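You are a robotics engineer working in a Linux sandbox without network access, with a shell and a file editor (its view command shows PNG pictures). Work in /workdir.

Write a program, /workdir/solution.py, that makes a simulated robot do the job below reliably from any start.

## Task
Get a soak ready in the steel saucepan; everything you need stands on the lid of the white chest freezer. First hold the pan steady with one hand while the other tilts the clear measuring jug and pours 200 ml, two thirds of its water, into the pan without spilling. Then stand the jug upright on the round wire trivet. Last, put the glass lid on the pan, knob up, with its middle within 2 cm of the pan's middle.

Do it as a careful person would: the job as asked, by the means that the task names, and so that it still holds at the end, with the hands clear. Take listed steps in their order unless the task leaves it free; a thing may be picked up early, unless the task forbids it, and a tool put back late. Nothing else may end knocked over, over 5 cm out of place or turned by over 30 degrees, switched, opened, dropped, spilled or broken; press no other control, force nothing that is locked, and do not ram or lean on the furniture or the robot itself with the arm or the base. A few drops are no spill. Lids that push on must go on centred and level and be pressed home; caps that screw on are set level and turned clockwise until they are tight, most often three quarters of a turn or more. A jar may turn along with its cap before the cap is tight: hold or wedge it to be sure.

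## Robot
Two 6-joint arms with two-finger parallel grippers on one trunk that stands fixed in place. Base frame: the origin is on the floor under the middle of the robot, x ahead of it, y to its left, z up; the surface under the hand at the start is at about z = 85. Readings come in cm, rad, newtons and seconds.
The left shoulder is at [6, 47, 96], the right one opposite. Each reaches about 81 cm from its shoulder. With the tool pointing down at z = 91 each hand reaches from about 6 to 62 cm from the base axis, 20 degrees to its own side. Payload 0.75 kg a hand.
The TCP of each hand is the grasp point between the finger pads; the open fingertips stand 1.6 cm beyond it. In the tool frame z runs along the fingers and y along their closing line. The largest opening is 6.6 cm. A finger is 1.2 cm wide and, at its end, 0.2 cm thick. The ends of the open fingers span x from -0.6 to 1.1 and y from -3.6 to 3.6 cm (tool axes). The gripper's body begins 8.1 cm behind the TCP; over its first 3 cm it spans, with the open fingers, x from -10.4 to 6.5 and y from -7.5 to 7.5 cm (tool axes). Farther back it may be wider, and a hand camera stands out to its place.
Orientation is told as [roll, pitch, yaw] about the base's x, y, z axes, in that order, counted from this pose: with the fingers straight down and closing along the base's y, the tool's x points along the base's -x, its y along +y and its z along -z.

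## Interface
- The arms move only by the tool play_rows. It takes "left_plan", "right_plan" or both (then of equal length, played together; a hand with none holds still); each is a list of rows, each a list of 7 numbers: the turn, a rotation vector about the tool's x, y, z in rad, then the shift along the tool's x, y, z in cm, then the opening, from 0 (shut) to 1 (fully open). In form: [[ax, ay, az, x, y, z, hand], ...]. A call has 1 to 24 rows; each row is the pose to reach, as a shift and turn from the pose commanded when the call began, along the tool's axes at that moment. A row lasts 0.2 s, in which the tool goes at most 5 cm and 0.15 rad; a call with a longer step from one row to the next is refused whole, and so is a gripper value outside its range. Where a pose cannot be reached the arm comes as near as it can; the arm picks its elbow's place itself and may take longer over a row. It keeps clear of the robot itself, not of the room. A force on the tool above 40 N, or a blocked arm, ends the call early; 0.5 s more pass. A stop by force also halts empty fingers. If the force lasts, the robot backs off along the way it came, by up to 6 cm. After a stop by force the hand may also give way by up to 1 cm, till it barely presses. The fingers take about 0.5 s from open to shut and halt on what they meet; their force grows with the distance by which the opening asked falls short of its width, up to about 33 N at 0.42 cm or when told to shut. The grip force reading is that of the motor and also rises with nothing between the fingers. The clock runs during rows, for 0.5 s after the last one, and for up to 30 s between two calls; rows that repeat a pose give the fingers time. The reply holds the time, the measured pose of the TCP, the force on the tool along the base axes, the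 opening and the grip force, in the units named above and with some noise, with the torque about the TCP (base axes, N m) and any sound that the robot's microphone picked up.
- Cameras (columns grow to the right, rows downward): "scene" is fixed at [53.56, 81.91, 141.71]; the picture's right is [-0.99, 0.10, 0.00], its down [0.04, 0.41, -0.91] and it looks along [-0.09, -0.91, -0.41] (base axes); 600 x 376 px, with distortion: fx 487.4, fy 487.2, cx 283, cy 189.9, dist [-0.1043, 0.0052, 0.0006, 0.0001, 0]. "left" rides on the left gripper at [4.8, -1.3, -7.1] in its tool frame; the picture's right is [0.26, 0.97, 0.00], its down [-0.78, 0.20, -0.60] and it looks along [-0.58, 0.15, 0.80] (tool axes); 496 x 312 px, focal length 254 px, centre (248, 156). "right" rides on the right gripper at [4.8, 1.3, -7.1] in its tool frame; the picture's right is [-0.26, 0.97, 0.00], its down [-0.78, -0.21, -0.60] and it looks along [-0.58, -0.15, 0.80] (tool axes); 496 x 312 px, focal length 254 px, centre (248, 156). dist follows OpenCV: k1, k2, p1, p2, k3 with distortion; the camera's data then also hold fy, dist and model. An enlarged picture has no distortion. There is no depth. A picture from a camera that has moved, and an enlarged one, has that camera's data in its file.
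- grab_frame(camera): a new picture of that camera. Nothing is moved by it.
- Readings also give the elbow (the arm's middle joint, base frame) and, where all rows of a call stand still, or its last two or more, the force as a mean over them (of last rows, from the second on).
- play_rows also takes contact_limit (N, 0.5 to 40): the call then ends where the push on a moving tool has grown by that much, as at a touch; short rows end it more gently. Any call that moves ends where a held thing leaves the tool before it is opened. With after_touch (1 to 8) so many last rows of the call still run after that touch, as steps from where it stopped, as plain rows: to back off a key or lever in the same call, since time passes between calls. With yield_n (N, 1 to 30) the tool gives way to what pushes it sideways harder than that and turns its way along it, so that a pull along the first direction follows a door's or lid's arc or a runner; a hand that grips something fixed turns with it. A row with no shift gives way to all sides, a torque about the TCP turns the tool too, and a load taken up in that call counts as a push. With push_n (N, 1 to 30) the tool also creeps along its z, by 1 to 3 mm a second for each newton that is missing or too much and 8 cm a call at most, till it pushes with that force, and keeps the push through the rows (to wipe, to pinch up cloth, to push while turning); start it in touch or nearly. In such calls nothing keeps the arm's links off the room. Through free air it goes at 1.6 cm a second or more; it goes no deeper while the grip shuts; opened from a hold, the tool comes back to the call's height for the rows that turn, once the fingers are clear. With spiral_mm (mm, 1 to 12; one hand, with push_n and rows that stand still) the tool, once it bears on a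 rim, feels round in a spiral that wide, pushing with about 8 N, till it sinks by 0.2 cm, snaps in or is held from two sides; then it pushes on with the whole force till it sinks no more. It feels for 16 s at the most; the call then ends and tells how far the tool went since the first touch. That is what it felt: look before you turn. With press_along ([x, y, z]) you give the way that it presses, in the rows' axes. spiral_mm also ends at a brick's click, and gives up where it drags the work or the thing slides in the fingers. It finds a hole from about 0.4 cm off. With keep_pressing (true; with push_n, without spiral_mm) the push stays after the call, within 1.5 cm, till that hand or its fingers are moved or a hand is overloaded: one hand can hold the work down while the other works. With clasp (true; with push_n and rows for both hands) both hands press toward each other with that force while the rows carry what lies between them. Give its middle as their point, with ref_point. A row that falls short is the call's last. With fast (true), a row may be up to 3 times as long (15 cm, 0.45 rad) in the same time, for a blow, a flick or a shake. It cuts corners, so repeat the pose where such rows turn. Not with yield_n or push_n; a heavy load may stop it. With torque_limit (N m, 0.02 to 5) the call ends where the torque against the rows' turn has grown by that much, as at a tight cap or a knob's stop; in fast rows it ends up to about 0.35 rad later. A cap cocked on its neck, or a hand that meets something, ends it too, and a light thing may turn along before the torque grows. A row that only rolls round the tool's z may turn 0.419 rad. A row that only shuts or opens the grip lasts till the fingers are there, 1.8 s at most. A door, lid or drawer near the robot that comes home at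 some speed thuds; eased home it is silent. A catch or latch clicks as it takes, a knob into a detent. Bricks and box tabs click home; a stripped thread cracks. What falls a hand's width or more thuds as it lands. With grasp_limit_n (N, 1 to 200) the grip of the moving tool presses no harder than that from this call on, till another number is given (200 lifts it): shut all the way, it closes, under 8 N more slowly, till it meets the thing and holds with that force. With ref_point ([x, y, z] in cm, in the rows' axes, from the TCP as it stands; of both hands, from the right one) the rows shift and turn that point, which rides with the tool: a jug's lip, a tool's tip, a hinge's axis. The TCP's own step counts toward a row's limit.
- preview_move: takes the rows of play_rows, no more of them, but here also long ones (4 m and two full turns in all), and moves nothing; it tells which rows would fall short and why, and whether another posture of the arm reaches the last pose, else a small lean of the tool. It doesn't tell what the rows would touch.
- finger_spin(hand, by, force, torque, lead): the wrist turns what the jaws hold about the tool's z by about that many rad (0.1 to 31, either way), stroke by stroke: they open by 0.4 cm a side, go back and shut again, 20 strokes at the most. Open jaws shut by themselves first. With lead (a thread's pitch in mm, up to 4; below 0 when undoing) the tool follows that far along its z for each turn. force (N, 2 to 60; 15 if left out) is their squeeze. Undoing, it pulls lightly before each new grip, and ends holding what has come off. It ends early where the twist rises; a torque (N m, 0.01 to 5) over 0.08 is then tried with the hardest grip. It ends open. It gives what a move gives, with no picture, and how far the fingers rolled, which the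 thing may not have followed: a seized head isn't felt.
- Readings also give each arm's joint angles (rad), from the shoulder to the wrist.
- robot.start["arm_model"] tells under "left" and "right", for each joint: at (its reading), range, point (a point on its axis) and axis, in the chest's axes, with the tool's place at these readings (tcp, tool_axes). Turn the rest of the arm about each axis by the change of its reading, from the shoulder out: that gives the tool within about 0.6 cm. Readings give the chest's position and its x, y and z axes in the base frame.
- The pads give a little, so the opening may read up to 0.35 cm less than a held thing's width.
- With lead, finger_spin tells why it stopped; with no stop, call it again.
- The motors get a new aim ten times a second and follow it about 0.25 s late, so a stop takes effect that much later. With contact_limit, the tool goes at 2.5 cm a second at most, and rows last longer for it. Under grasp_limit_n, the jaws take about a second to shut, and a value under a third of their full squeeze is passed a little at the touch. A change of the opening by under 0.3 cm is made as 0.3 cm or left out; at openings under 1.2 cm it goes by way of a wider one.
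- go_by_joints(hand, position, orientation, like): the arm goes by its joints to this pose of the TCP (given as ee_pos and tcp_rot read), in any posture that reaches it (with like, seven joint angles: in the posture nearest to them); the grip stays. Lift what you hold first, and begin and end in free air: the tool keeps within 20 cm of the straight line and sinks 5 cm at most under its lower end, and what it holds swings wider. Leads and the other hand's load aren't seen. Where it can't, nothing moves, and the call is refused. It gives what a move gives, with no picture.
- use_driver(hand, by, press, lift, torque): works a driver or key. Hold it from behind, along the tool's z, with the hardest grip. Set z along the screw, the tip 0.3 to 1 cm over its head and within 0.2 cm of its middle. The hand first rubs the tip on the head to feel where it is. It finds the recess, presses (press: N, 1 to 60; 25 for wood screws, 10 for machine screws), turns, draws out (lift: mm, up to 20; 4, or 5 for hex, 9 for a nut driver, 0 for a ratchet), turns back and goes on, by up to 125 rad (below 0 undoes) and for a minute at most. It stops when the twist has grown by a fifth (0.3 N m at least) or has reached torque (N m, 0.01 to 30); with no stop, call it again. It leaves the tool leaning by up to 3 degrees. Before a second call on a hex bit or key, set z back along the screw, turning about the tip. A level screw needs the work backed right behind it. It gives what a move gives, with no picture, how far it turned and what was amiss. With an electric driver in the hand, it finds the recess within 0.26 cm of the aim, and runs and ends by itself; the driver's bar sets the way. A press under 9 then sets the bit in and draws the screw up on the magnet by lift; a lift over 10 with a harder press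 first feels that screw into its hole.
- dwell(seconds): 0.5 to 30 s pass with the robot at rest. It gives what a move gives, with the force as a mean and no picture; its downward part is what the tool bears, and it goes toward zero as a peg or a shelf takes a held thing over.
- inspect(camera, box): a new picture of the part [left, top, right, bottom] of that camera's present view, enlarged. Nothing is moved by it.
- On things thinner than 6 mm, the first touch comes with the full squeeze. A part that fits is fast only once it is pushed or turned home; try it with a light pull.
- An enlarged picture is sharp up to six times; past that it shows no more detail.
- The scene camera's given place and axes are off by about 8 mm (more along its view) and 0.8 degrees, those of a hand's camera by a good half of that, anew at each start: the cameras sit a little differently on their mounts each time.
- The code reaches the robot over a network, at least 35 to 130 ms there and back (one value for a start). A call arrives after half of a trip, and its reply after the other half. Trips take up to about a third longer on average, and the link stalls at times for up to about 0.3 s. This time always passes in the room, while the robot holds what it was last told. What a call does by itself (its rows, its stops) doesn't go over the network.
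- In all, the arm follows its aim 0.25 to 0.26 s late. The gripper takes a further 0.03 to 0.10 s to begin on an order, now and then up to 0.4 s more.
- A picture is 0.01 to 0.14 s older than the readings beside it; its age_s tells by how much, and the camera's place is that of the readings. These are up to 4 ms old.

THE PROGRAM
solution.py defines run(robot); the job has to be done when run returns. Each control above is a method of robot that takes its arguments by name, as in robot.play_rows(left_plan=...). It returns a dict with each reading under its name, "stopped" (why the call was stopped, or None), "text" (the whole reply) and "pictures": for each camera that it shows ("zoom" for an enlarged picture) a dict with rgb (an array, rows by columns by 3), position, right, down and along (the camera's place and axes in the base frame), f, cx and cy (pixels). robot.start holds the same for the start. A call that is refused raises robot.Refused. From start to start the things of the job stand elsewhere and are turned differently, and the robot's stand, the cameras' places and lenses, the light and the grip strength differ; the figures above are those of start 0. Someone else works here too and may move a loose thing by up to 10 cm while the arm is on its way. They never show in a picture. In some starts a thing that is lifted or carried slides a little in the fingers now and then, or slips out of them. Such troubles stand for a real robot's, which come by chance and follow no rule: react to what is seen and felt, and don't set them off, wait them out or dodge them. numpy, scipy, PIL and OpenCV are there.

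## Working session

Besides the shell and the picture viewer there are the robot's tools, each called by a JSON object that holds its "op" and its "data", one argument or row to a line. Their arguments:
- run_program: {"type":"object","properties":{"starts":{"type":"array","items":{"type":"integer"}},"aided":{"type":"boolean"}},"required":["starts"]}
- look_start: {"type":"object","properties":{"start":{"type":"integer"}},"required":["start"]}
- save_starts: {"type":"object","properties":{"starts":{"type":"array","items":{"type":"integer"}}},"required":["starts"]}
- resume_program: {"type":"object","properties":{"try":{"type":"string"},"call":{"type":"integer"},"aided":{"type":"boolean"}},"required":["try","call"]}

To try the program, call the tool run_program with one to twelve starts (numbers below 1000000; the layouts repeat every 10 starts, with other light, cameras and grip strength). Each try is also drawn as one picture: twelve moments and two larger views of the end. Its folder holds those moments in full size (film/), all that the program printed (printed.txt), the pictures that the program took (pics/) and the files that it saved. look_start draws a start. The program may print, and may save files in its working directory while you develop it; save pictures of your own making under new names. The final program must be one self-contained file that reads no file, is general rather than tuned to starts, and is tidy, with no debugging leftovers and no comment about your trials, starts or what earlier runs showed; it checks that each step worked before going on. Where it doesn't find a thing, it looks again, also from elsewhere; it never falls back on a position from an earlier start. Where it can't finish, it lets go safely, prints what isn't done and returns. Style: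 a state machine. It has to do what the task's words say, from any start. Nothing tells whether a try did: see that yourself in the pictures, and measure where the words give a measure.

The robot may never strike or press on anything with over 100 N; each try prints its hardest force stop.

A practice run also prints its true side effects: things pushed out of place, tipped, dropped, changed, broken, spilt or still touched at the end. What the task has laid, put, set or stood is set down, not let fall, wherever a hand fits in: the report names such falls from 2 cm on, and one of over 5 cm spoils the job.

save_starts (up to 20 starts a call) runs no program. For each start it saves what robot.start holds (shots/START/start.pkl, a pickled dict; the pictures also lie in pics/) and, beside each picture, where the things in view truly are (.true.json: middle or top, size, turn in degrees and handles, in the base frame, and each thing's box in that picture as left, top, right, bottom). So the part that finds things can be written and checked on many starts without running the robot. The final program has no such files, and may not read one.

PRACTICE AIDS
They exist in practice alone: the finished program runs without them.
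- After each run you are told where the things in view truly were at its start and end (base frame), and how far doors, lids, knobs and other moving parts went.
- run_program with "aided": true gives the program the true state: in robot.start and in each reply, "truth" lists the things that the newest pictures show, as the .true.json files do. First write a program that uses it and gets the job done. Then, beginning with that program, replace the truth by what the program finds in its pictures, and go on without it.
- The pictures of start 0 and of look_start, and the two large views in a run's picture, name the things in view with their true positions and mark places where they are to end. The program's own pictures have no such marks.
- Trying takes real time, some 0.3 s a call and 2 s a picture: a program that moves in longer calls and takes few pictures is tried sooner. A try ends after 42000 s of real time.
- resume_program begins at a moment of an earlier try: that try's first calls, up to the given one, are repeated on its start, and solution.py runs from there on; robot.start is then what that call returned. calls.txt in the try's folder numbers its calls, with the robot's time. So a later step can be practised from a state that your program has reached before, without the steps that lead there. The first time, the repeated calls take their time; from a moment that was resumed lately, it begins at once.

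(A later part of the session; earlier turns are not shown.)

View /tmp/m.png

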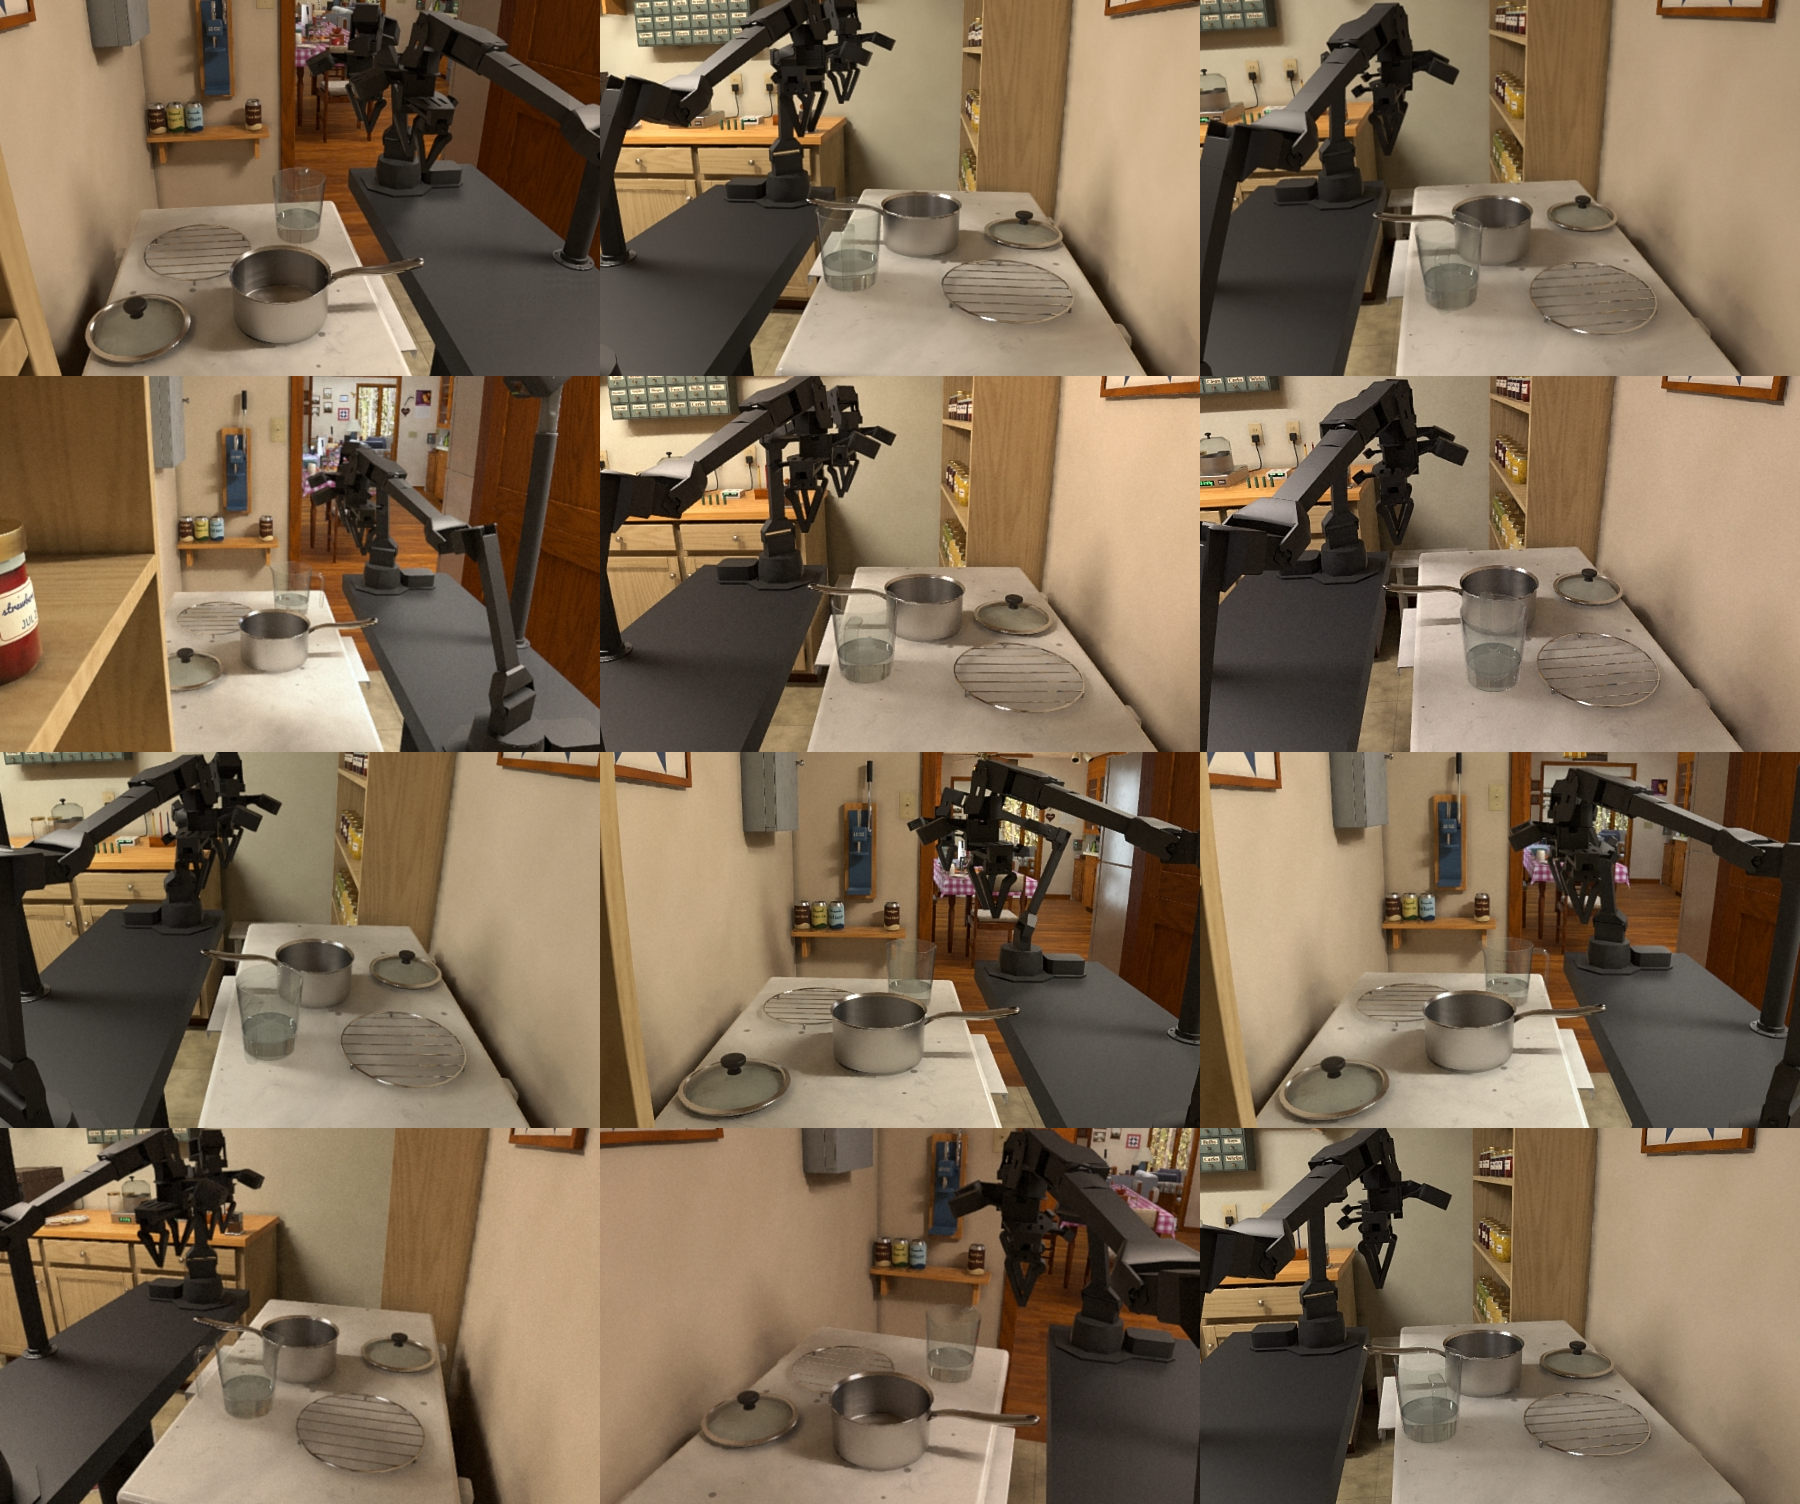

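```bash
cd /workdir; cat > solution.py <<'E'
def run(robot):
    t=robot.start['truth']
    print(t)
    things=t if isinstance(t,list) else t
    import json
    tr=things if isinstance(things,list) else things.get('scene',things)
    if isinstance(tr,dict): tr=tr['things']
    seen=set()
    for o in tr:
        if 'box' in o and o['name'] in('measuring jug','saucepan','saucepan lid') and o['name'] not in seen:
            seen.add(o['name'])
            b=o['box']
            r=robot.inspect(camera='scene',box=[max(0,b[0]-12),max(0,b[1]-8),min(600,b[2]+12),min(376,b[3]+8)])
            p=r['pictures']['zoom']
            print(o['name'],r['text'][:300],{k:(v if k!='rgb' else v.shape) for k,v in p.items()})
    r=robot.dwell(seconds=1)
    print(r)
E
```

```text
(no output)
```

{"op": "run_program", "data": {
  "starts": [9],
  "aided": true
}}

```text
start 9: the program ran to its end; ended at 2 s after 1 calls; force stops 0; side effects: none; picture: runs/002_start9/film.png
truly, at the start (base frame, cm): saucepan middle [38.7, 7.2, 89.9], turned 180.0 degrees; measuring jug middle [39.5, -12.1, 92.2], turned -156.0 degrees; wire trivet top [63.0, -15.0, 86.5], turned 145.0 degrees; saucepan lid middle [69.4, 17.8, 87.9], turned -26.0 degrees; chest freezer lid middle [53.8, 5.0, 82.2], turned to -0.0 degrees (shut 0.0, open 80.0)
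truly, at the end (base frame, cm): saucepan middle [38.7, 7.2, 89.9], turned 180.0 degrees; measuring jug middle [39.5, -12.1, 92.2], turned -156.0 degrees; wire trivet top [63.0, -15.0, 86.5], turned 145.0 degrees; saucepan lid middle [69.4, 17.8, 87.9], turned -26.0 degrees; chest freezer lid middle [53.8, 5.0, 82.2], turned to -0.0 degrees (shut 0.0, open 80.0)
truly, parts that move: chest freezer lid turns from 0 (shut) to 80 (open) degrees: -0 at the start, -0 to -0 on the way, -0 at the end
0, 'shut_open': [0.0, 80.0]}]
{'stopped': None, 'text': 'clock: 1.5\nleft_ee_pos: [26.11, 12.81, 114.97]\nleft_tcp_rot: [0.01, 0.003, -0.001]\nleft_ft_force: [1.8, -1.6, 1.5]\nleft_mean force: [1.56, -1.62, 2.08]\nleft_ft_torque: [0.02, 0.08, -0.05]\nleft_finger_gap: 6.59\nleft_finger_force: 0.0\nleft_joint angles: [1.04, 0.202, 0.0, 1.002, -0.002, 1.948, 1.037]\nleft_elbow: [12.02, 36.8, 124.21]\nright_ee_pos: [26.83, -11.03, 114.84]\nright_tcp_rot: [-0.012, 0.005, 0.0]\nright_ft_force: [7.0, 10.6, 11.1]\nright_mean force: [6.33, 10.79, 10.53]\nright_ft_torque: [-0.32, 0.28, 0.04]\nright_finger_gap: 6.59\nright_finger_force: 0.0\nright_joint angles: [1.045, 0.288, 0.0, 0.881, 0.0, 1.986, 1.045]\nright_elbow: [13.11, -34.67, 123.11]\nchest position: [-0.0, 0.0, 95.99]\nchest axes: [[1.0, 0.0, 0.0], [0.0, 1.0, 0.0], [0.0, 0.0, 1.0]]', 'clock': 1.5, 'left_ee_pos': [26.11, 12.81, 114.97], 'left_tcp_rot': [0.01, 0.003, -0.001], 'left_ft_force': [1.8, -1.6, 1.5], 'left_mean force': [1.56, -1.62, 2.08], 'left_ft_torque': [0.02, 0.08, -0.05], 'left_finger_gap': 6.59, 'left_finger_force': 0.0, 'left_joint angles': [1.04, 0.202, 0.0, 1.002, -0.002, 1.948, 1.037], 'left_elbow': [12.02, 36.8, 124.21], 'right_ee_pos': [26.83, -11.03, 114.84], 'right_tcp_rot': [-0.012, 0.005, 0.0], 'right_ft_force':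 [7.0, 10.6, 11.1], 'right_mean force': [6.33, 10.79, 10.53], 'right_ft_torque': [-0.32, 0.28, 0.04], 'right_finger_gap': 6.59, 'right_finger_force': 0.0, 'right_joint angles': [1.045, 0.288, 0.0, 0.881, 0.0, 1.986, 1.045], 'right_elbow': [13.11, -34.67, 123.11], 'chest position': [-0.0, 0.0, 95.99], 'chest axes': [[1.0, 0.0, 0.0], [0.0, 1.0, 0.0], [0.0, 0.0, 1.0]], 'truth': [{'name': 'saucepan', 'centre': [38.7, 7.2, 89.9], 'size': [34.4, 17.8, 9.7], 'yaw': 180.0, 'tilt': 0, 'foot_top_z': [85.0, 94.7], 'handles': [[27.8, 7.2, 93.5]]}, {'name': 'measuring jug', 'centre': [39.5, -12.1, 92.2], 'size': [17.3, 12.0, 14.5], 'yaw': -156.0, 'tilt': 0, 'foot_top_z': [85.0, 99.5], 'handles': [[32.1, -15.3, 93.0]]}, {'name': 'wire trivet', 'top': [63.0, -15.0, 86.5], 'size': [16.0, 16.0], 'yaw': 145.0}, {'name': 'saucepan lid', 'centre': [69.4, 17.8, 87.9], 'size': [18.0, 18.0, 5.8], 'yaw': -26.0, 'tilt': 0, 'foot_top_z': [85.0, 90.8], 'handles': [[69.4, 17.8, 90.2]]}, {'name': 'chest freezer lid', 'centre': [53.8, 5.0, 82.2], 'handles': [[24.6, 5.0, 81.5]], 'moves': 'turns', 'axis': [0.0, 1.0, 0.0], 'pivot': [80.6, 5.0, 79.7], 'now': -0.0, 'shut_open': [0.0, 80.0]}], 'pictures': {}}
```

```bash
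cd /workdir; ls runs/*; cat runs/002_start9/calls.txt; mkdir -p dev; cat > dev/kin.py <<'E'
import numpy as np, pickle
from scipy.spatial.transform import Rotation as Rot
DOWN=np.diag([-1.,1,-1])
def rv(v): return Rot.from_rotvec(v).as_matrix()
def vr(R): return Rot.from_matrix(R).as_rotvec()
def rpy(a): return Rot.from_euler('xyz',a).as_matrix()@DOWN
def load(s): return pickle.load(open(f'/workdir/shots/{s}/start.pkl','rb'))
class Arm:
    def __init__(s,start,hand):
        m=start['arm_model'][hand]; c=np.array(start['chest position'])
        s.idx=[0,1,3,4,5,6]
        s.at=np.array(m['at'])[s.idx]; s.rng=np.array(m['range'])[s.idx]
        s.pt=np.array(m['point'])[s.idx]+c; s.ax=np.array(m['axis'])[s.idx]
        s.ax/=np.linalg.norm(s.ax,axis=1)[:,None]
        s.p0=np.array(m['tcp'])+c; s.R0=Rot.from_matrix(np.array(m['tool_axes']).T).as_matrix()
    def fk(s,q,full=False):
        R=np.eye(3);t=np.zeros(3);P=[];A=[]
        for i in range(6):
            P.append(R@s.pt[i]+t);A.append(R@s.ax[i])
            Ri=rv(s.ax[i]*(q[i]-s.at[i])); t=t+R@(s.pt[i]-Ri@s.pt[i]); R=R@Ri
        if full: return R@s.p0+t,R@s.R0,np.array(P),np.array(A)
        return R@s.p0+t,R@s.R0
if __name__=='__main__':
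    np.set_printoptions(precision=3,suppress=True)
    for st in (0,7):
      d=load(st)
      for h in('left','right'):
        a=Arm(d,h)
        p,R,P,A=a.fk(np.zeros(6),True)
        print(h,p,R.T.ravel());print(np.c_[P,A])
        print(np.abs(rpy(d[h+'_tcp_rot'])-a.R0).max())
E
python3 dev/kin.py
```

```text
calls.txt
film
film.png
pics
printed.txt
solution.py
1 1.5 s dwell
left [ 11.936  47.007 175.975] [ 1.    -0.001  0.001  0.001  1.    -0.    -0.001  0.     1.   ]
[[  5.99   47.     91.21    0.      0.     -1.   ]
 [  5.99   47.     96.01   -0.      1.      0.   ]
 [ 11.947  47.001 126.007  -0.      1.     -0.   ]
 [ 11.941  47.001 146.011  -0.     -0.     -1.   ]
 [ 11.945  47.    156.004  -0.      1.     -0.   ]
 [ 11.945  47.004 166.474   0.     -0.     -1.   ]]
0.00043397364979102555
right [ 11.949 -46.994 175.984] [ 1.     0.001  0.001 -0.001  1.    -0.    -0.001  0.     1.   ]
[[  5.99  -47.     91.2     0.      0.      1.   ]
 [  5.99  -47.     96.01    0.      1.      0.   ]
 [ 11.945 -46.994 126.014   0.      1.     -0.   ]
 [ 11.945 -46.998 146.012   0.     -0.      1.   ]
 [ 11.952 -46.997 156.013  -0.      1.     -0.   ]
 [ 11.959 -46.998 166.484   0.      0.      1.   ]]
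0.0011086167032151595
left [ 11.944  46.998 175.957] [ 1.    -0.001  0.001  0.001  1.     0.    -0.001 -0.     1.   ]
[[  6.     47.     91.19    0.      0.     -1.   ]
 [  6.     47.     95.99   -0.      1.      0.   ]
 [ 11.954  47.001 125.986  -0.      1.      0.   ]
 [ 11.95   47.001 145.985  -0.     -0.     -1.   ]
 [ 11.953  47.006 155.985  -0.      1.      0.   ]
 [ 11.952  46.997 166.456  -0.      0.     -1.   ]]
0.0006011425387814394
right [ 11.931 -46.996 175.977] [ 1.     0.001  0.001 -0.001  1.     0.    -0.001 -0.     1.   ]
[[  6.    -47.     91.18    0.      0.      1.   ]
 [  6.    -47.     95.99   -0.      1.      0.   ]
 [ 11.951 -47.003 125.989  -0.      1.      0.   ]
 [ 11.945 -46.998 145.994  -0.     -0.      1.   ]
 [ 11.942 -47.    155.996  -0.      1.      0.   ]
 [ 11.947 -46.998 166.477  -0.     -0.      1.   ]]
0.0008992004563908602
```

```bash
cd /workdir; cat > dev/base.py <<'E'
import numpy as np, cv2, pickle
from scipy.spatial.transform import Rotation as Rot
np.set_printoptions(precision=2,suppress=True,linewidth=160)
DOWN=np.diag([-1.,1,-1])
def rv(v): return Rot.from_rotvec(v).as_matrix()
def vr(R): return Rot.from_matrix(R).as_rotvec()
def rpy(a): return Rot.from_euler('xyz',a).as_matrix()@DOWN
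def to_rpy(R): return Rot.from_matrix(R@DOWN).as_euler('xyz')
def Rz(a): return rv([0,0,a])
def Ry(a): return rv([0,a,0])
def Rx(a): return rv([a,0,0])
D=np.pi/180
def tool(heading,dip,roll=0):
    "fingers along heading, dip below the horizontal; roll 0: camera underneath"
    return Rz(heading)@Ry(np.pi/2+dip)@Rz(roll)
LIM=np.array([[-3.054,3.054],[-1.815,1.2217],[0.035,3.106],[-3.054,3.054],[-1.8326,2.199],[-3.054,3.054]])
SH={'left':np.array([6,47,96.]),'right':np.array([6,-47,96.])}
SG={'left':np.array([-1,1,1,-1,1,-1.]),'right':np.ones(6)}
def fk(hand,q,full=False):
    q=np.asarray(q)*SG[hand]
    A=Rz(q[0])@Ry(q[1]);B=A@Ry(q[2]);R=B@Rz(q[3])@Ry(q[4])@Rz(q[5])
    e=SH[hand]+A@[5.95,0,30];w=e+B@[0,0,30.]
    if full: return w+19.97*R[:,2],R,e,w
    return w+19.97*R[:,2],R
def ik(hand,p,R):
    w=np.asarray(p)-19.97*R[:,2]-SH[hand]
    h=np.arctan2(w[1],w[0]);r=np.hypot(w[0],w[1]);d=np.linalg.norm(w)
    L=np.hypot(5.95,30);o=np.arctan2(5.95,30)
    c=(d*d-L*L-900)/(2*L*30)
    if abs(c)>1: return []
    b=np.arccos(c);q2=np.arctan2(r,w[2])-np.arctan2(30*np.sin(b),L+30*np.cos(b))-o;q3=b+o
    M=(Rz(h)@Ry(q2+q3)).T@R
    out=[]
    for s in(1,-1):
        q=np.array([h,q2,q3,np.arctan2(s*M[1,2],s*M[0,2]),s*np.arccos(np.clip(M[2,2],-1,1)),np.arctan2(s*M[2,1],-s*M[2,0])])*SG[hand]
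        if np.all(q>=LIM[:,0])and np.all(q<=LIM[:,1]): out.append(q)
    return out
def q7(q): return [float(v) for v in (q[0],q[1],0,q[2],q[3],q[4],q[5])]
def project(c,P):
    P=np.asarray(P,float)-c['position']
    z=P@np.asarray(c['along']);x=P@np.asarray(c['right'])/z;y=P@np.asarray(c['down'])/z
    if c.get('dist') is not None:
        k1,k2,p1,p2,k3=c['dist'];r2=x*x+y*y;g=1+k1*r2+k2*r2*r2+k3*r2**3
        x,y=x*g+2*p1*x*y+p2*(r2+2*x*x),y*g+p1*(r2+2*y*y)+2*p2*x*y
    return np.stack([c['cx']+c['f']*x,c['cy']+c.get('fy',c['f'])*y],-1)
E
cat > /tmp/body.py <<'E'
def run(robot):
    T={o['name']:o for o in robot.start['truth']}
    c=robot.start['pictures']['scene']
    log=[]
    for n,h in(('measuring jug',11),('saucepan',19),('saucepan lid',11)):
        p=np.array(T[n]['centre']);u=project(c,p);s=h*c['f']/np.linalg.norm(p-c['position'])
        k=1 if n=='measuring jug' else .62
        r=robot.inspect(camera='scene',box=[int(u[0]-s),int(u[1]-s*k),int(u[0]+s),int(u[1]+s*k)])
        print(r['text'][:200],{k:(v if k!='rgb' else v.shape) for k,v in r['pictures']['zoom'].items()})
        log.append(r)
    J=np.array(T['measuring jug']['centre'])
    for hd,dip,roll,dist,dz in((30,25,np.pi*.95,14,6),(75,25,np.pi*.95,14,4),(45,70,np.pi*.95,12,5),(45,90,0,12,5)):
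        R=tool(hd*D,dip*D,roll);p=J-dist*R[:,2]+[0,0,dz]
        s=ik('right',p,R);print(p,s)
        try:
            r=robot.go_by_joints(hand='right',position=p.tolist(),orientation=to_rpy(R).tolist(),like=q7(s[0]))
        except robot.Refused as e:
            print('refused',e);continue
        print(r['stopped'],r['clock'],r['right_ee_pos'],vr(rpy(r['right_tcp_rot'])@R.T)/D,r['right_joint angles'],list(r['pictures']))
        log.append(r);log.append(robot.grab_frame(camera='right'));log.append(robot.grab_frame(camera='scene'))
    r=robot.play_rows(right_plan=[[0,0,0,0,0,0,.3]]*3);print(r['text'],list(r['pictures']))
    pickle.dump(log,open('log.pkl','wb'))
E
cat dev/base.py /tmp/body.py > solution.py
```

```text
(no output)
```

{"op": "run_program", "data": {
  "starts": [9],
  "aided": true
}}

```text
start 9: the program ran to its end; ended at 14 s after 16 calls; force stops 0; side effects: none; picture: runs/003_start9/film.png
truly, at the start (base frame, cm): saucepan middle [38.7, 7.2, 89.9], turned 180.0 degrees; measuring jug middle [39.5, -12.1, 92.2], turned -156.0 degrees; wire trivet top [63.0, -15.0, 86.5], turned 145.0 degrees; saucepan lid middle [69.4, 17.8, 87.9], turned -26.0 degrees; chest freezer lid middle [53.8, 5.0, 82.2], turned to -0.0 degrees (shut 0.0, open 80.0)
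truly, at the end (base frame, cm): saucepan middle [38.7, 7.2, 89.9], turned 180.0 degrees; measuring jug middle [39.5, -12.1, 92.2], turned -156.0 degrees; wire trivet top [63.0, -15.0, 86.5], turned 145.0 degrees; saucepan lid middle [69.4, 17.8, 87.9], turned -26.0 degrees; wire trivet middle [63.0, -15.0, 85.7], turned 180.0 degrees; chest freezer lid middle [53.8, 5.0, 82.2], turned to -0.0 degrees (shut 0.0, open 80.0)
truly, parts that move: chest freezer lid turns from 0 (shut) to 80 (open) degrees: -0 at the start, -0 to -0 on the way, -0 at the end
 times; it has an f, cx and cy of its own {'position': array([ 64.93, -82.95, 135.15]), 'right': array([0.97, 0.24, 0.  ]), 'down': array([ 0.09, -0.36, -0.93]), 'along': array([-0.22,  0.9 , -0.37]), 'f': 1459.1, 'cx': 432.1, 'cy': -20.0, 'age_s': 0.046, 'rgb': (377, 600, 3)}
3.65 times; it has an f, cx and cy of its own {'position': array([ 64.93, -82.95, 135.15]), 'right': array([0.97, 0.24, 0.  ]), 'down': array([ 0.09, -0.36, -0.93]), 'along': array([-0.22,  0.9 , -0.37]), 'f': 1635.2, 'cx': 360.9, 'cy': 73.5, 'age_s': 0.04, 'rgb': (377, 600, 3)}
6.64 times; it has an f, cx and cy of its own {'position': array([ 64.93, -82.95, 135.15]), 'right': array([0.97, 0.24, 0.  ]), 'down': array([ 0.09, -0.36, -0.93]), 'along': array([-0.22,  0.9 , -0.37]), 'f': 2971.6, 'cx': -492.9, 'cy': -34.8, 'age_s': 0.1, 'rgb': (377, 600, 3)}
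[ 28.51 -18.44 104.12] [array([ 1.23, -0.4 ,  2.43, -1.45,  0.64, -1.53]), array([ 1.23, -0.4 ,  2.43,  1.69, -0.64,  1.61])]
None 2.8 [28.68, -18.39, 103.35] [-0.95  0.81 -0.8 ] [1.232, -0.375, 0.0, 2.429, -1.44, 0.644, -1.527] []
[ 36.22 -24.36 102.12] [array([ 0.2 , -0.17,  2.31,  1.4 ,  0.97,  1.01]), array([ 0.2 , -0.17,  2.31, -1.74, -0.97, -2.13])]
None 6.9 [36.18, -24.36, 102.01] [-0.45 -0.47  0.31] [0.201, -0.173, 0.0, 2.307, 1.391, 0.965, 1.0] []
[ 36.6  -15.   108.48] [array([ 0.81,  0.05,  1.47, -0.01,  1.27,  3.01])]
None 9.3 [36.51, -15.16, 107.9] [-0.34  0.76  0.16] [0.808, 0.052, 0.0, 1.48, -0.002, 1.272, 3.005] []
[ 39.5 -12.1 109.2] [array([ 0.81,  0.52,  0.7 , -0.  ,  1.92,  0.02])]
None 12.4 [39.47, -12.01, 108.6] [-0.57  0.41 -0.19] [0.808, 0.527, 0.0, 0.717, -0.002, 1.909, 0.024] []
clock: 14.1
left_ee_pos: [26.08, 12.81, 114.94]
left_tcp_rot: [0.01, 0.003, -0.001]
left_ft_force: [0.7, -1.1, 1.5]
left_mean force: [0.78, -0.41, 0.33]
left_ft_torque: [-0.02, 0.07, -0.01]
left_finger_gap: 6.59
left_finger_force: 0.1
left_joint angles: [1.04, 0.202, 0.0, 1.004, -0.002, 1.948, 1.037]
left_elbow: [12.02, 36.8, 124.21]
right_ee_pos: [39.5, -12.04, 108.61]
right_tcp_rot: [-0.002, 0.012, 0.784]
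right_ft_force: [-11.9, -12.0, -8.8]
right_mean force: [-11.81, -11.26, -8.19]
right_ft_torque: [0.2, -0.38, -0.03]
right_finger_gap: 2.02
right_finger_force: 0.0
right_joint angles: [0.806, 0.529, 0.0, 0.714, -0.002, 1.911, 0.023]
right_elbow: [20.0, -32.4, 118.88]
right joints allow a turn about the tool's z of: [2.967, -2.967]
chest position: [-0.0, 0.0, 95.99]
chest axes: [[1.0, 0.0, 0.0], [0.0, 1.0, 0.0], [0.0, 0.0, 1.0]] []
```

```bash
cd /workdir; ls runs/003_start9 runs/003_start9/pics | tr '\n' ' '; cat > dev/mont.py <<'E'
import sys
from PIL import Image
cols=int(sys.argv[1]);fs=sys.argv[2:]
ims=[Image.open(f).convert('RGB') for f in fs]
w=max(i.width for i in ims);h=max(i.height for i in ims)
W=Image.new('RGB',(w*cols,h*((len(ims)+cols-1)//cols)))
for k,i in enumerate(ims): W.paste(i,(w*(k%cols),h*(k//cols)))
W.save('/tmp/m.png')
E
python3 dev/mont.py 3 runs/003_start9/pics/*zoom.png runs/003_start9/pics/0[0-9][1-9]_right.png $(ls runs/003_start9/pics/*_scene.png | sed -n '2p;5p')
```

```text
runs/003_start9: calls.txt film film.png log.pkl pics printed.txt solution.py  runs/003_start9/pics: 000_left.json 000_left.png 000_right.json 000_right.png 000_scene.json 000_scene.png 001_zoom.json 001_zoom.png 002_zoom.json 002_zoom.png 003_zoom.json 003_zoom.png 005_right.json 005_right.png 006_scene.json 006_scene.png 008_right.json 008_right.png 009_scene.json 009_scene.png 011_right.json 011_right.png 012_scene.json 012_scene.png 014_right.json 014_right.png 015_scene.json 015_scene.png 
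```

View /tmp/m.png

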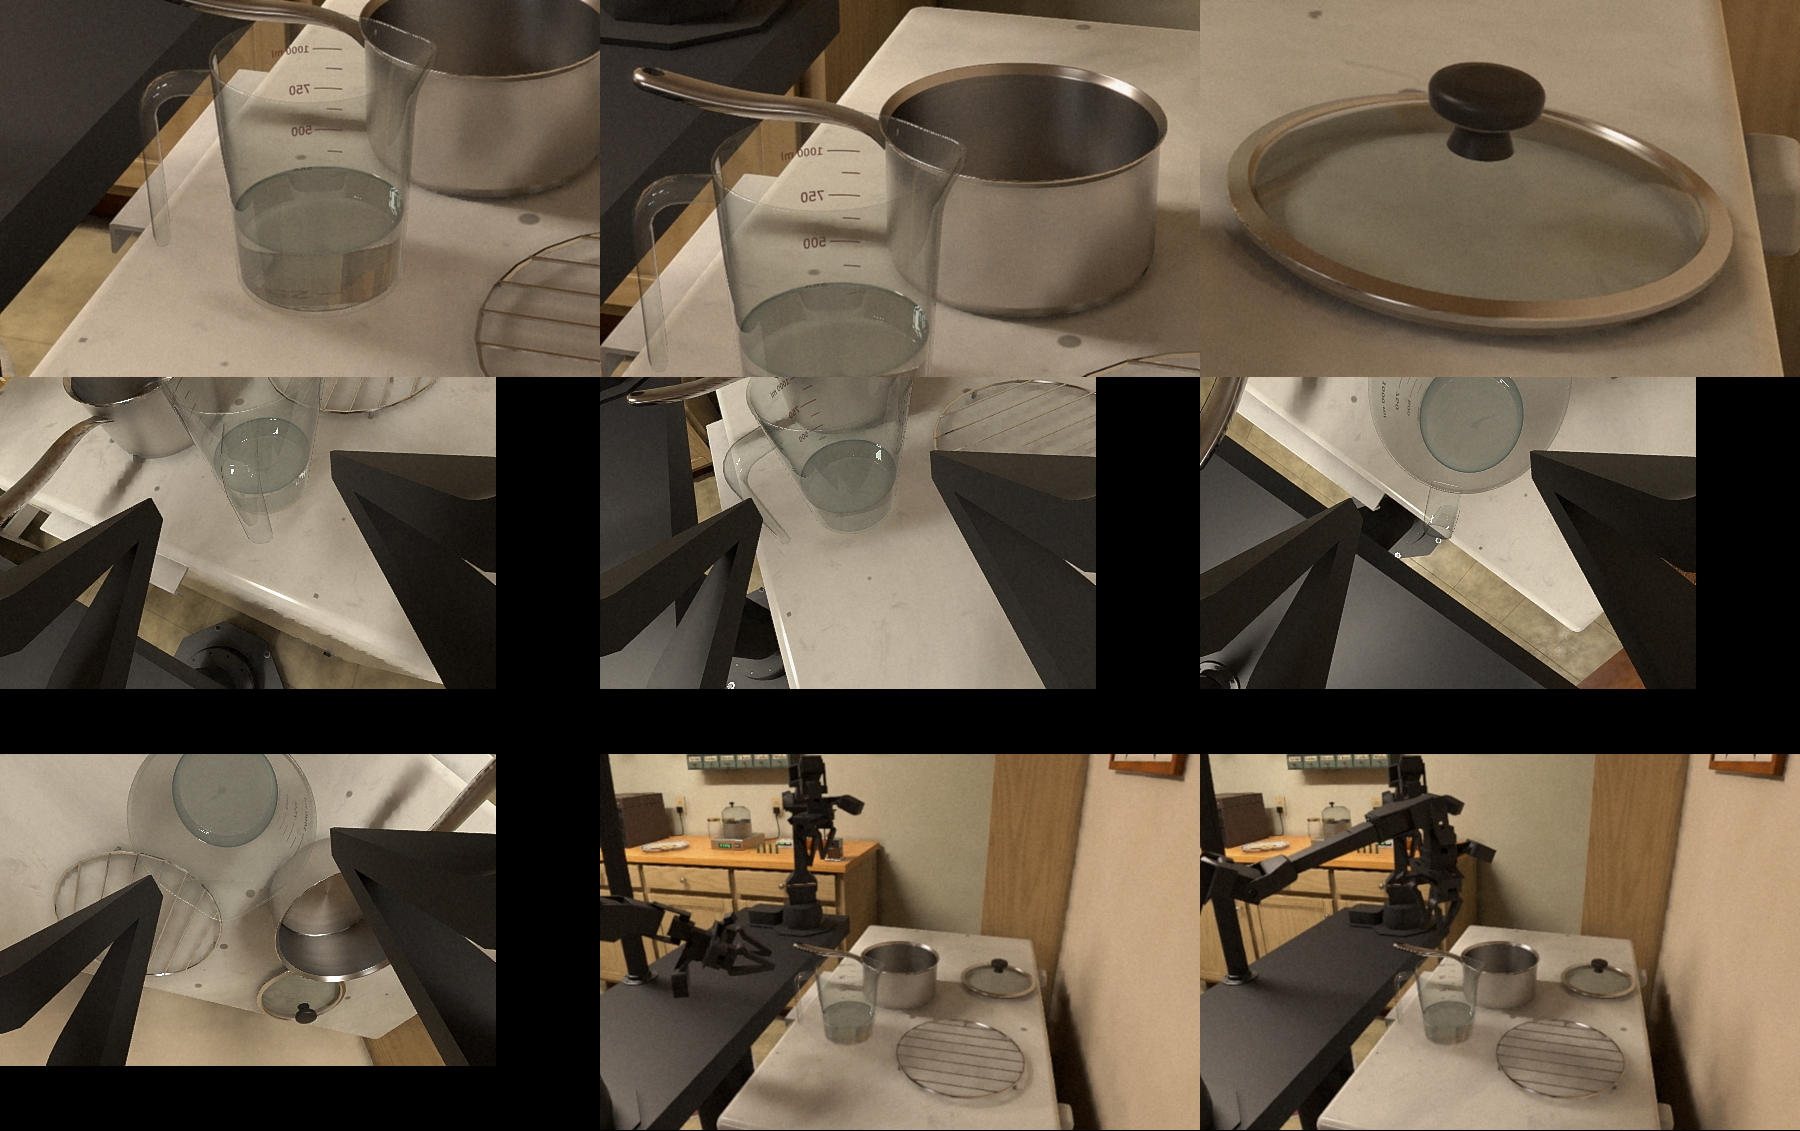

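```bash
cd /workdir; cat > dev/rect.py <<'E'
import sys; sys.path.insert(0,'/workdir/dev')
from base import *
def rect(c,o,u,v,ur,vr_,s=40,grid=True,gain=1.0):
    U,V=np.meshgrid(np.arange(ur[0],ur[1],1/s),np.arange(vr_[1],vr_[0],-1/s))
    P=np.array(o)+U[...,None]*np.array(u)+V[...,None]*np.array(v)
    m=project(c,P).astype(np.float32)
    im=cv2.remap(c['rgb'],m[...,0],m[...,1],cv2.INTER_CUBIC)
    im=np.clip((im.astype(float)-100)*gain+120,0,255).astype(np.uint8)
    if grid:
        for a in range(int(np.ceil(ur[0])),int(ur[1])+1):
            for b in range(int(np.ceil(vr_[0])),int(vr_[1])+1):
                cv2.circle(im,(int((a-ur[0])*s),int((vr_[1]-b)*s)),1+(a%5==0 and b%5==0)*2,(255,0,0),-1)
            cv2.putText(im,str(a),(int((a-ur[0])*s)-6,12),0,.4,(255,255,0))
        for b in range(int(np.ceil(vr_[0])),int(vr_[1])+1): cv2.putText(im,str(b),(0,int((vr_[1]-b)*s)+4),0,.4,(255,255,0))
    return im
def save(im,f='/tmp/m.png'): cv2.imwrite(f,np.ascontiguousarray(im[...,::-1]))
E
python3 - <<'E'
import sys; sys.path.insert(0,'/workdir/dev')
from rect import *
L=pickle.load(open('/workdir/runs/003_start9/log.pkl','rb'))
y=-156*D;h=np.array([np.cos(y),np.sin(y),0])
a=rect(L[0]['pictures']['zoom'],np.array([39.5,-12.1,85])-1.5*h,-h,[0,0,1],(-12,9),(-3,17),40,gain=1.8)
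b=rect(L[2]['pictures']['zoom'],[69.4,17.8,85],[1,0.0,0],[0,0,1],(-11,11),(-2,8),40,gain=1.5)
c=rect(L[1]['pictures']['zoom'],[47,7.2,85],[1,0,0],[0,0,1],(-28,12),(-2,16),22,gain=1.3)
im=np.zeros((800,840+880,3),np.uint8);im[:,:840]=a;im[:400,840:]=b;im[400:400+c.shape[0],840:840+c.shape[1]]=c
save(im)
E
```

```text
(no output)
```

View /tmp/m.png

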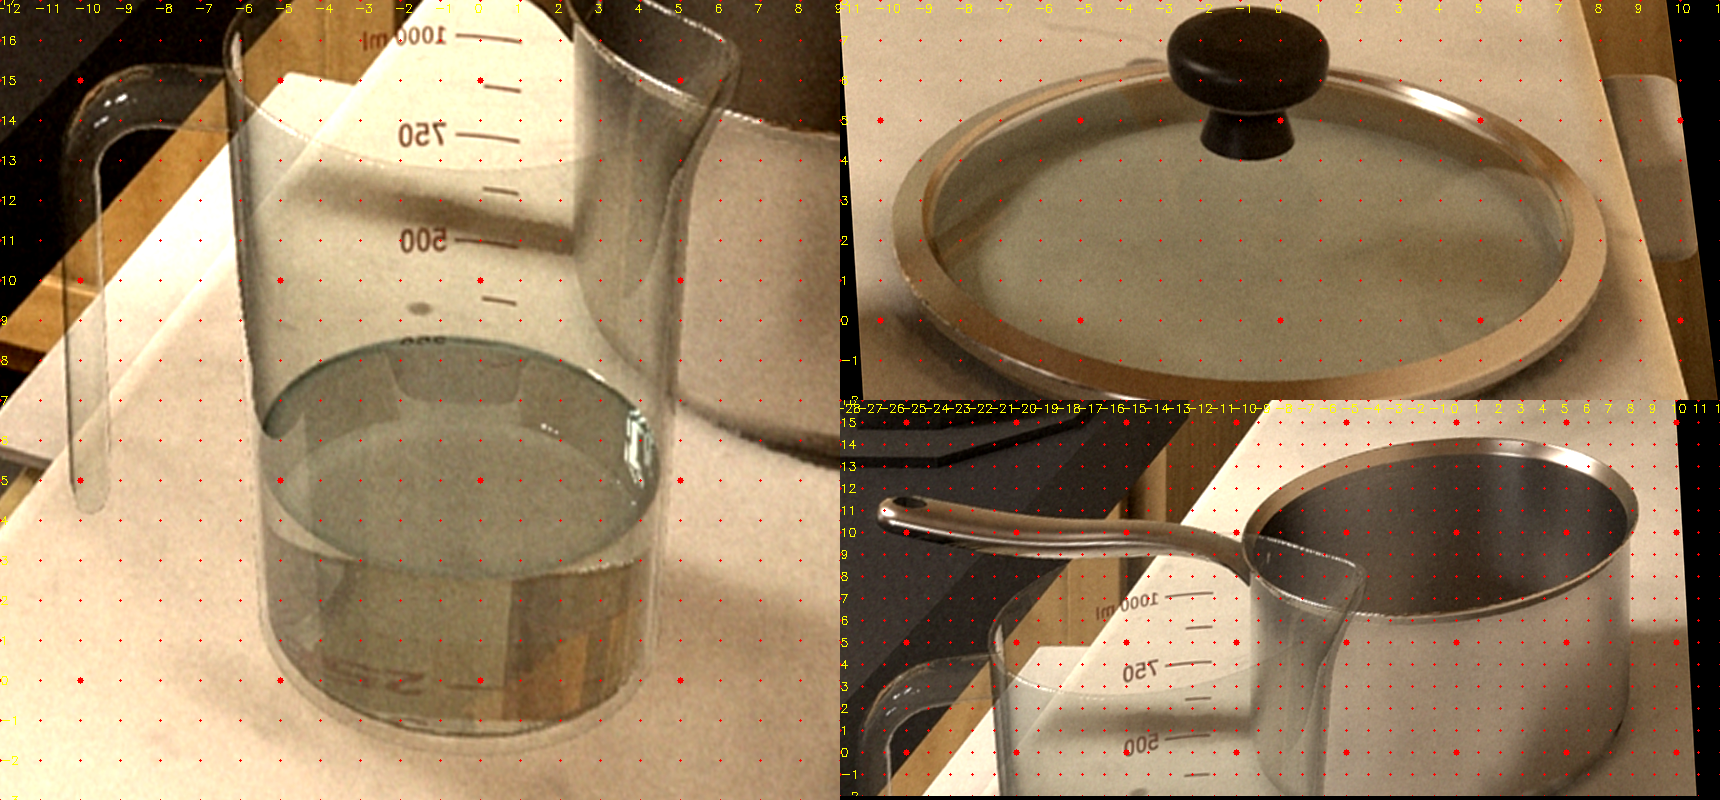

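```bash
cd /workdir; cat > dev/mot.py <<'E'
class Hand:
    def __init__(s,robot,side):
        s.robot=robot;s.side=side;s.take(robot.start);s.ap,s.aR=s.p.copy(),s.R.copy();s.grip=min(1,s.gap/6.6) if s.gap>2.5 else 0
    def take(s,r):
        s.r=r;s.p=np.array(r[s.side+'_ee_pos']);s.R=rpy(r[s.side+'_tcp_rot']);s.gap=r[s.side+'_finger_gap']
        s.q=np.array(r[s.side+'_joint angles'])[[0,1,3,4,5,6]];s.F=np.array(r[s.side+'_ft_force'])
    def play(s,poses,grip=None,**kw):
        if grip is not None: s.grip=grip
        for i in range(0,len(poses),24):
            ch=poses[i:i+24]
            rows=[[*map(float,vr(s.aR.T@R)),*map(float,s.aR.T@(p-s.ap)),float(s.grip)] for p,R in ch]
            r=s.robot.play_rows(**{s.side+'_plan':rows},**kw);s.take(r)
            if r['stopped']:
                print('STOP',r['stopped']);s.ap,s.aR=s.p.copy(),s.R.copy();return False
            s.ap,s.aR=ch[-1][0].copy(),ch[-1][1].copy()
        return True
    def line(s,p,R,v=2.0,w=.1,hold=0,**kw):
        d=vr(s.aR.T@R);n=int(max(1,np.ceil(np.linalg.norm(p-s.ap)/v),np.ceil(np.linalg.norm(d)/w)))
        return s.play([(s.ap+(p-s.ap)*t,s.aR@rv(d*t)) for t in list(np.arange(1,n+1)/n)+[1]*hold],**kw)
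    def goto(s,p,R,tol=.15,n=4,**kw):
        p=np.array(p,float)
        for k in range(n):
            if k and np.linalg.norm(p-s.p)<tol and np.linalg.norm(vr(R@s.R.T))<tol*4*D: break
            if not s.line(s.ap+p-s.p,R@s.R.T@s.aR,**kw): return False
        return True
    def jump(s,p,R,like=None):
        p=np.array(p,float);q=min(ik(s.side,p,R),key=lambda q:np.abs(q-(s.q if like is None else like)).sum())
        s.take(s.robot.go_by_joints(hand=s.side,position=p.tolist(),orientation=to_rpy(R).tolist(),like=q7(q)));s.ap,s.aR=p,R
    def fingers(s,g,n=4,**kw): return s.play([(s.ap,s.aR)]*n,grip=g,**kw)
def zoom(robot,P,h):
    c=robot.start['pictures'].get('scene') or SCENE[0]
    u=project(c,P);s=h*c['f']/np.linalg.norm(P-c['position'])
    return robot.inspect(camera='scene',box=[int(max(0,u[0]-1.6*s)),int(max(0,u[1]-s)),int(min(600,u[0]+1.6*s)),int(min(376,u[1]+s))])
def tr(r,n): return [o for o in r['truth'] if o['name']==n][0]
def dirv(a): return np.array([np.cos(a),np.sin(a),0])
E
cat > /tmp/body.py <<'E'
def run(robot):
    Rr=Hand(robot,'right');L=Hand(robot,'left');log=[]
    j=tr(robot.start,'measuring jug');pan=np.array(tr(robot.start,'saucepan')['centre'])+[8.3,0,0];pan[2]=85
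    y=j['yaw']*D;J=np.array(j['centre'])-1.35*dirv(y);J[2]=85
    def rep(t,pic=None):
        print(t,Rr.r['clock'],Rr.p,'aim',Rr.ap-Rr.p,'q',Rr.q,'gap',Rr.gap,Rr.r['right_finger_force'],'F',Rr.F)
        if pic is not None:
            r=zoom(robot,pic,13);log.append((t,Rr.r,r));o=tr(r,'measuring jug');print('    ',{k:v for k,v in o.items() if k not in('name','box')})
    # left: pan handle
    RL=tool(0,65*D);g=pan+[-20,0,8.6]
    L.jump(g-10*RL[:,2],RL);L.fingers(.8);L.goto(g,RL);L.fingers(0,6,grasp_limit_n=15);print('left',L.gap,L.p,L.q,tr(L.r,'saucepan'))
    log.append(('left',L.r,robot.grab_frame(camera='left')))
    dl=20*D
    G=np.array([-9.4,0,9.0]);RG=tool(-np.pi/2,dl)   # in the jug frame
    Rj=Rz(y+np.pi);p=J+Rj@G;R=Rj@RG
    Rr.jump(p-9*R[:,2]+[0,0,10],R);Rr.fingers(.55);Rr.goto(p-8*R[:,2],R);rep('pre',J+[0,0,8])
    log.append(('pre',Rr.r,robot.grab_frame(camera='right')))
    Rr.goto(p+.4*R[:,2],R,v=1);rep('in',J+[0,0,8])
    log.append(('in',Rr.r,robot.grab_frame(camera='right')))
    Rr.fingers(0,6);rep('shut',J+[0,0,8])
    Rr.goto(p+[0,0,4],R,v=.7);rep('lift',J+[0,0,12])
    log.append(('lift',Rr.r,robot.grab_frame(camera='right')))
    LIP=np.array([7.3,0,14.5]);psi=125*D
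    def pose(th,back,z):
        Rj=Rz(psi)@Ry(th*D);lip=pan-back*dirv(psi)+[0,0,z];return lip+Rj@(G-LIP),Rj@RG,lip-Rj@LIP+Rj@[0,0,7]
    for th,b,z in((0,14,20),(30,9,17.5),(50,4,15.5),(60,3,14.5),(66,3,14),(70,3,13.5),(73,3,13.2),(76,3,13),(50,4,15.5),(30,9,17.5),(0,14,20)):
        p,R,m=pose(th,b,z);Rr.goto(p,R,v=1,w=.05 if th<55 else .015,n=2);Rr.take(robot.dwell(seconds=2));rep(th,m)
        if th==76: print(Rr.r['text']);log.append(('left',L.r,robot.grab_frame(camera='left')))
    pickle.dump(log,open('log.pkl','wb'))
E
cat dev/base.py dev/mot.py /tmp/body.py > solution.py
```

```text
(no output)
```

{"op": "run_program", "data": {
  "starts": [1],
  "aided": true
}}

```text
start 1: the program ran to its end; ended at 93 s after 71 calls; force stops 0; side effects: spilled 5 ml or g; saucepan is still touched; measuring cup is still touched; picture: runs/004_start1/film.png
truly, at the start (base frame, cm): saucepan middle [38.7, 12.3, 89.9], turned -180.0 degrees; measuring jug middle [34.6, -8.8, 92.2], turned -82.0 degrees; wire trivet top [63.0, -10.0, 86.5], turned 145.0 degrees; saucepan lid middle [70.8, 18.1, 87.9], turned -50.0 degrees; chest freezer lid middle [53.8, 10.0, 82.2], turned to -0.0 degrees (shut 0.0, open 80.0)
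truly, at the end (base frame, cm): saucepan middle [38.7, 11.9, 89.9], turned -178.0 degrees; measuring jug middle [59.9, -4.4, 98.0], turned -53.0 degrees; wire trivet top [63.0, -10.0, 86.5], turned 145.0 degrees; saucepan lid middle [70.8, 18.1, 87.9], turned -50.0 degrees; wire trivet middle [63.0, -10.0, 85.7], turned 180.0 degrees; chest freezer lid middle [53.8, 10.0, 82.2], turned to -0.0 degrees (shut 0.0, open 80.0)
truly, parts that move: chest freezer lid turns from 0 (shut) to 80 (open) degrees: -0 at the start, -0 to -0 on the way, -0 at the end
72, 'foot_top_z': [94.6, 115.8], 'handles': [[57.1, -0.1, 113.1]]}
70 66.2 [ 54.86   1.04 112.45] aim [7.15 0.62 1.68] q [ 0.96  0.61  1.04 -1.48  0.68  0.3 ] gap 0.93 33.7 F [-5.1 -9.  -0.8]
     {'centre': [55.6, 1.5, 104.5], 'size': [17.3, 12.0, 14.5], 'yaw': -45.0, 'tilt': 77, 'foot_top_z': [94.1, 114.8], 'handles': [[56.5, 0.8, 112.5]]}
73 70.2 [ 54.59   1.69 112.54] aim [7.1  0.46 1.71] q [ 0.97  0.63  1.01 -1.49  0.7   0.26] gap 0.93 32.8 F [-10.2 -17.1  -3.6]
     {'centre': [55.5, 1.9, 104.6], 'size': [17.3, 12.0, 14.5], 'yaw': -43.0, 'tilt': 79, 'foot_top_z': [94.5, 114.7], 'handles': [[56.2, 1.4, 112.6]]}
76 74.9 [ 54.23   2.26 112.98] aim [6.8  0.32 1.61] q [ 0.99  0.64  1.   -1.53  0.71  0.24] gap 0.93 32.7 F [2.9 4.6 2.8]
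     {'centre': [55.5, 2.1, 105.2], 'size': [17.3, 12.0, 14.5], 'yaw': -41.0, 'tilt': 82, 'foot_top_z': [95.4, 114.9], 'handles': [[55.9, 2.0, 113.2]]}
clock: 74.9
left_ee_pos: [27.08, 12.18, 93.38]
left_tcp_rot: [0.005, -0.438, 0.007]
left_ft_force: [-0.4, 1.3, 0.1]
left_mean force: [-0.22, 0.55, -0.07]
left_ft_torque: [-0.01, -0.01, 0.02]
left_finger_gap: 2.21
left_finger_force: 13.1
left_joint angles: [1.225, 0.148, 0.0, 1.883, -0.49, 1.018, 1.475]
left_elbow: [9.5, 37.27, 124.79]
right_ee_pos: [54.23, 2.26, 112.98]
right_tcp_rot: [-1.491, -0.225, 1.828]
right_ft_force: [2.9, 4.6, 2.8]
right_mean force: [4.39, 4.78, 2.94]
right_ft_torque: [0.1, 0.16, 0.26]
right_finger_gap: 0.93
right_finger_force: 32.7
right_joint angles: [0.986, 0.639, 0.0, 0.997, -1.527, 0.71, 0.236]
right_elbow: [18.51, -28.1, 116.49]
chest position: [0.01, 0.0, 96.0]
chest axes: [[1.0, 0.0, 0.0], [0.0, 1.0, 0.0], [0.0, 0.0, 1.0]]
50 81.4 [ 57.86  -3.39 109.29] aim [7.69 0.48 4.51] q [ 0.84  0.54  1.2  -1.41  0.49  0.61] gap 0.93 33.3 F [ 1.5  3.1 -9.1]
     {'centre': [56.9, -0.4, 101.4], 'size': [17.3, 12.0, 14.5], 'yaw': -50.0, 'tilt': 56, 'foot_top_z': [89.9, 112.9], 'handles': [[59.5, -3.3, 108.5]]}
30 87.1 [ 61.59  -9.72 107.55] aim [8.97 1.75 2.55] q [ 0.65  0.47  1.33 -1.32  0.21  0.84] gap 0.93 33.4 F [-7.2 -6.2 -0.4]
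     {'centre': [59.2, -4.4, 100.7], 'size': [17.3, 12.0, 14.5], 'yaw': -52.0, 'tilt': 36, 'foot_top_z': [89.7, 111.7], 'handles': [[63.0, -9.2, 106.0]]}
0 92.8 [ 63.41 -12.29 102.08] aim [11.38  0.55 -2.97] q [ 0.55  0.52  1.44 -3.04  0.12  2.93] gap 0.93 33.3 F [0.8 0.6 3.5]
     {'centre': [59.9, -4.4, 98.0], 'size': [17.3, 12.0, 14.5], 'yaw': -53.0, 'tilt': 14, 'foot_top_z': [88.6, 107.5], 'handles': [[64.4, -10.5, 100.6]]}
```

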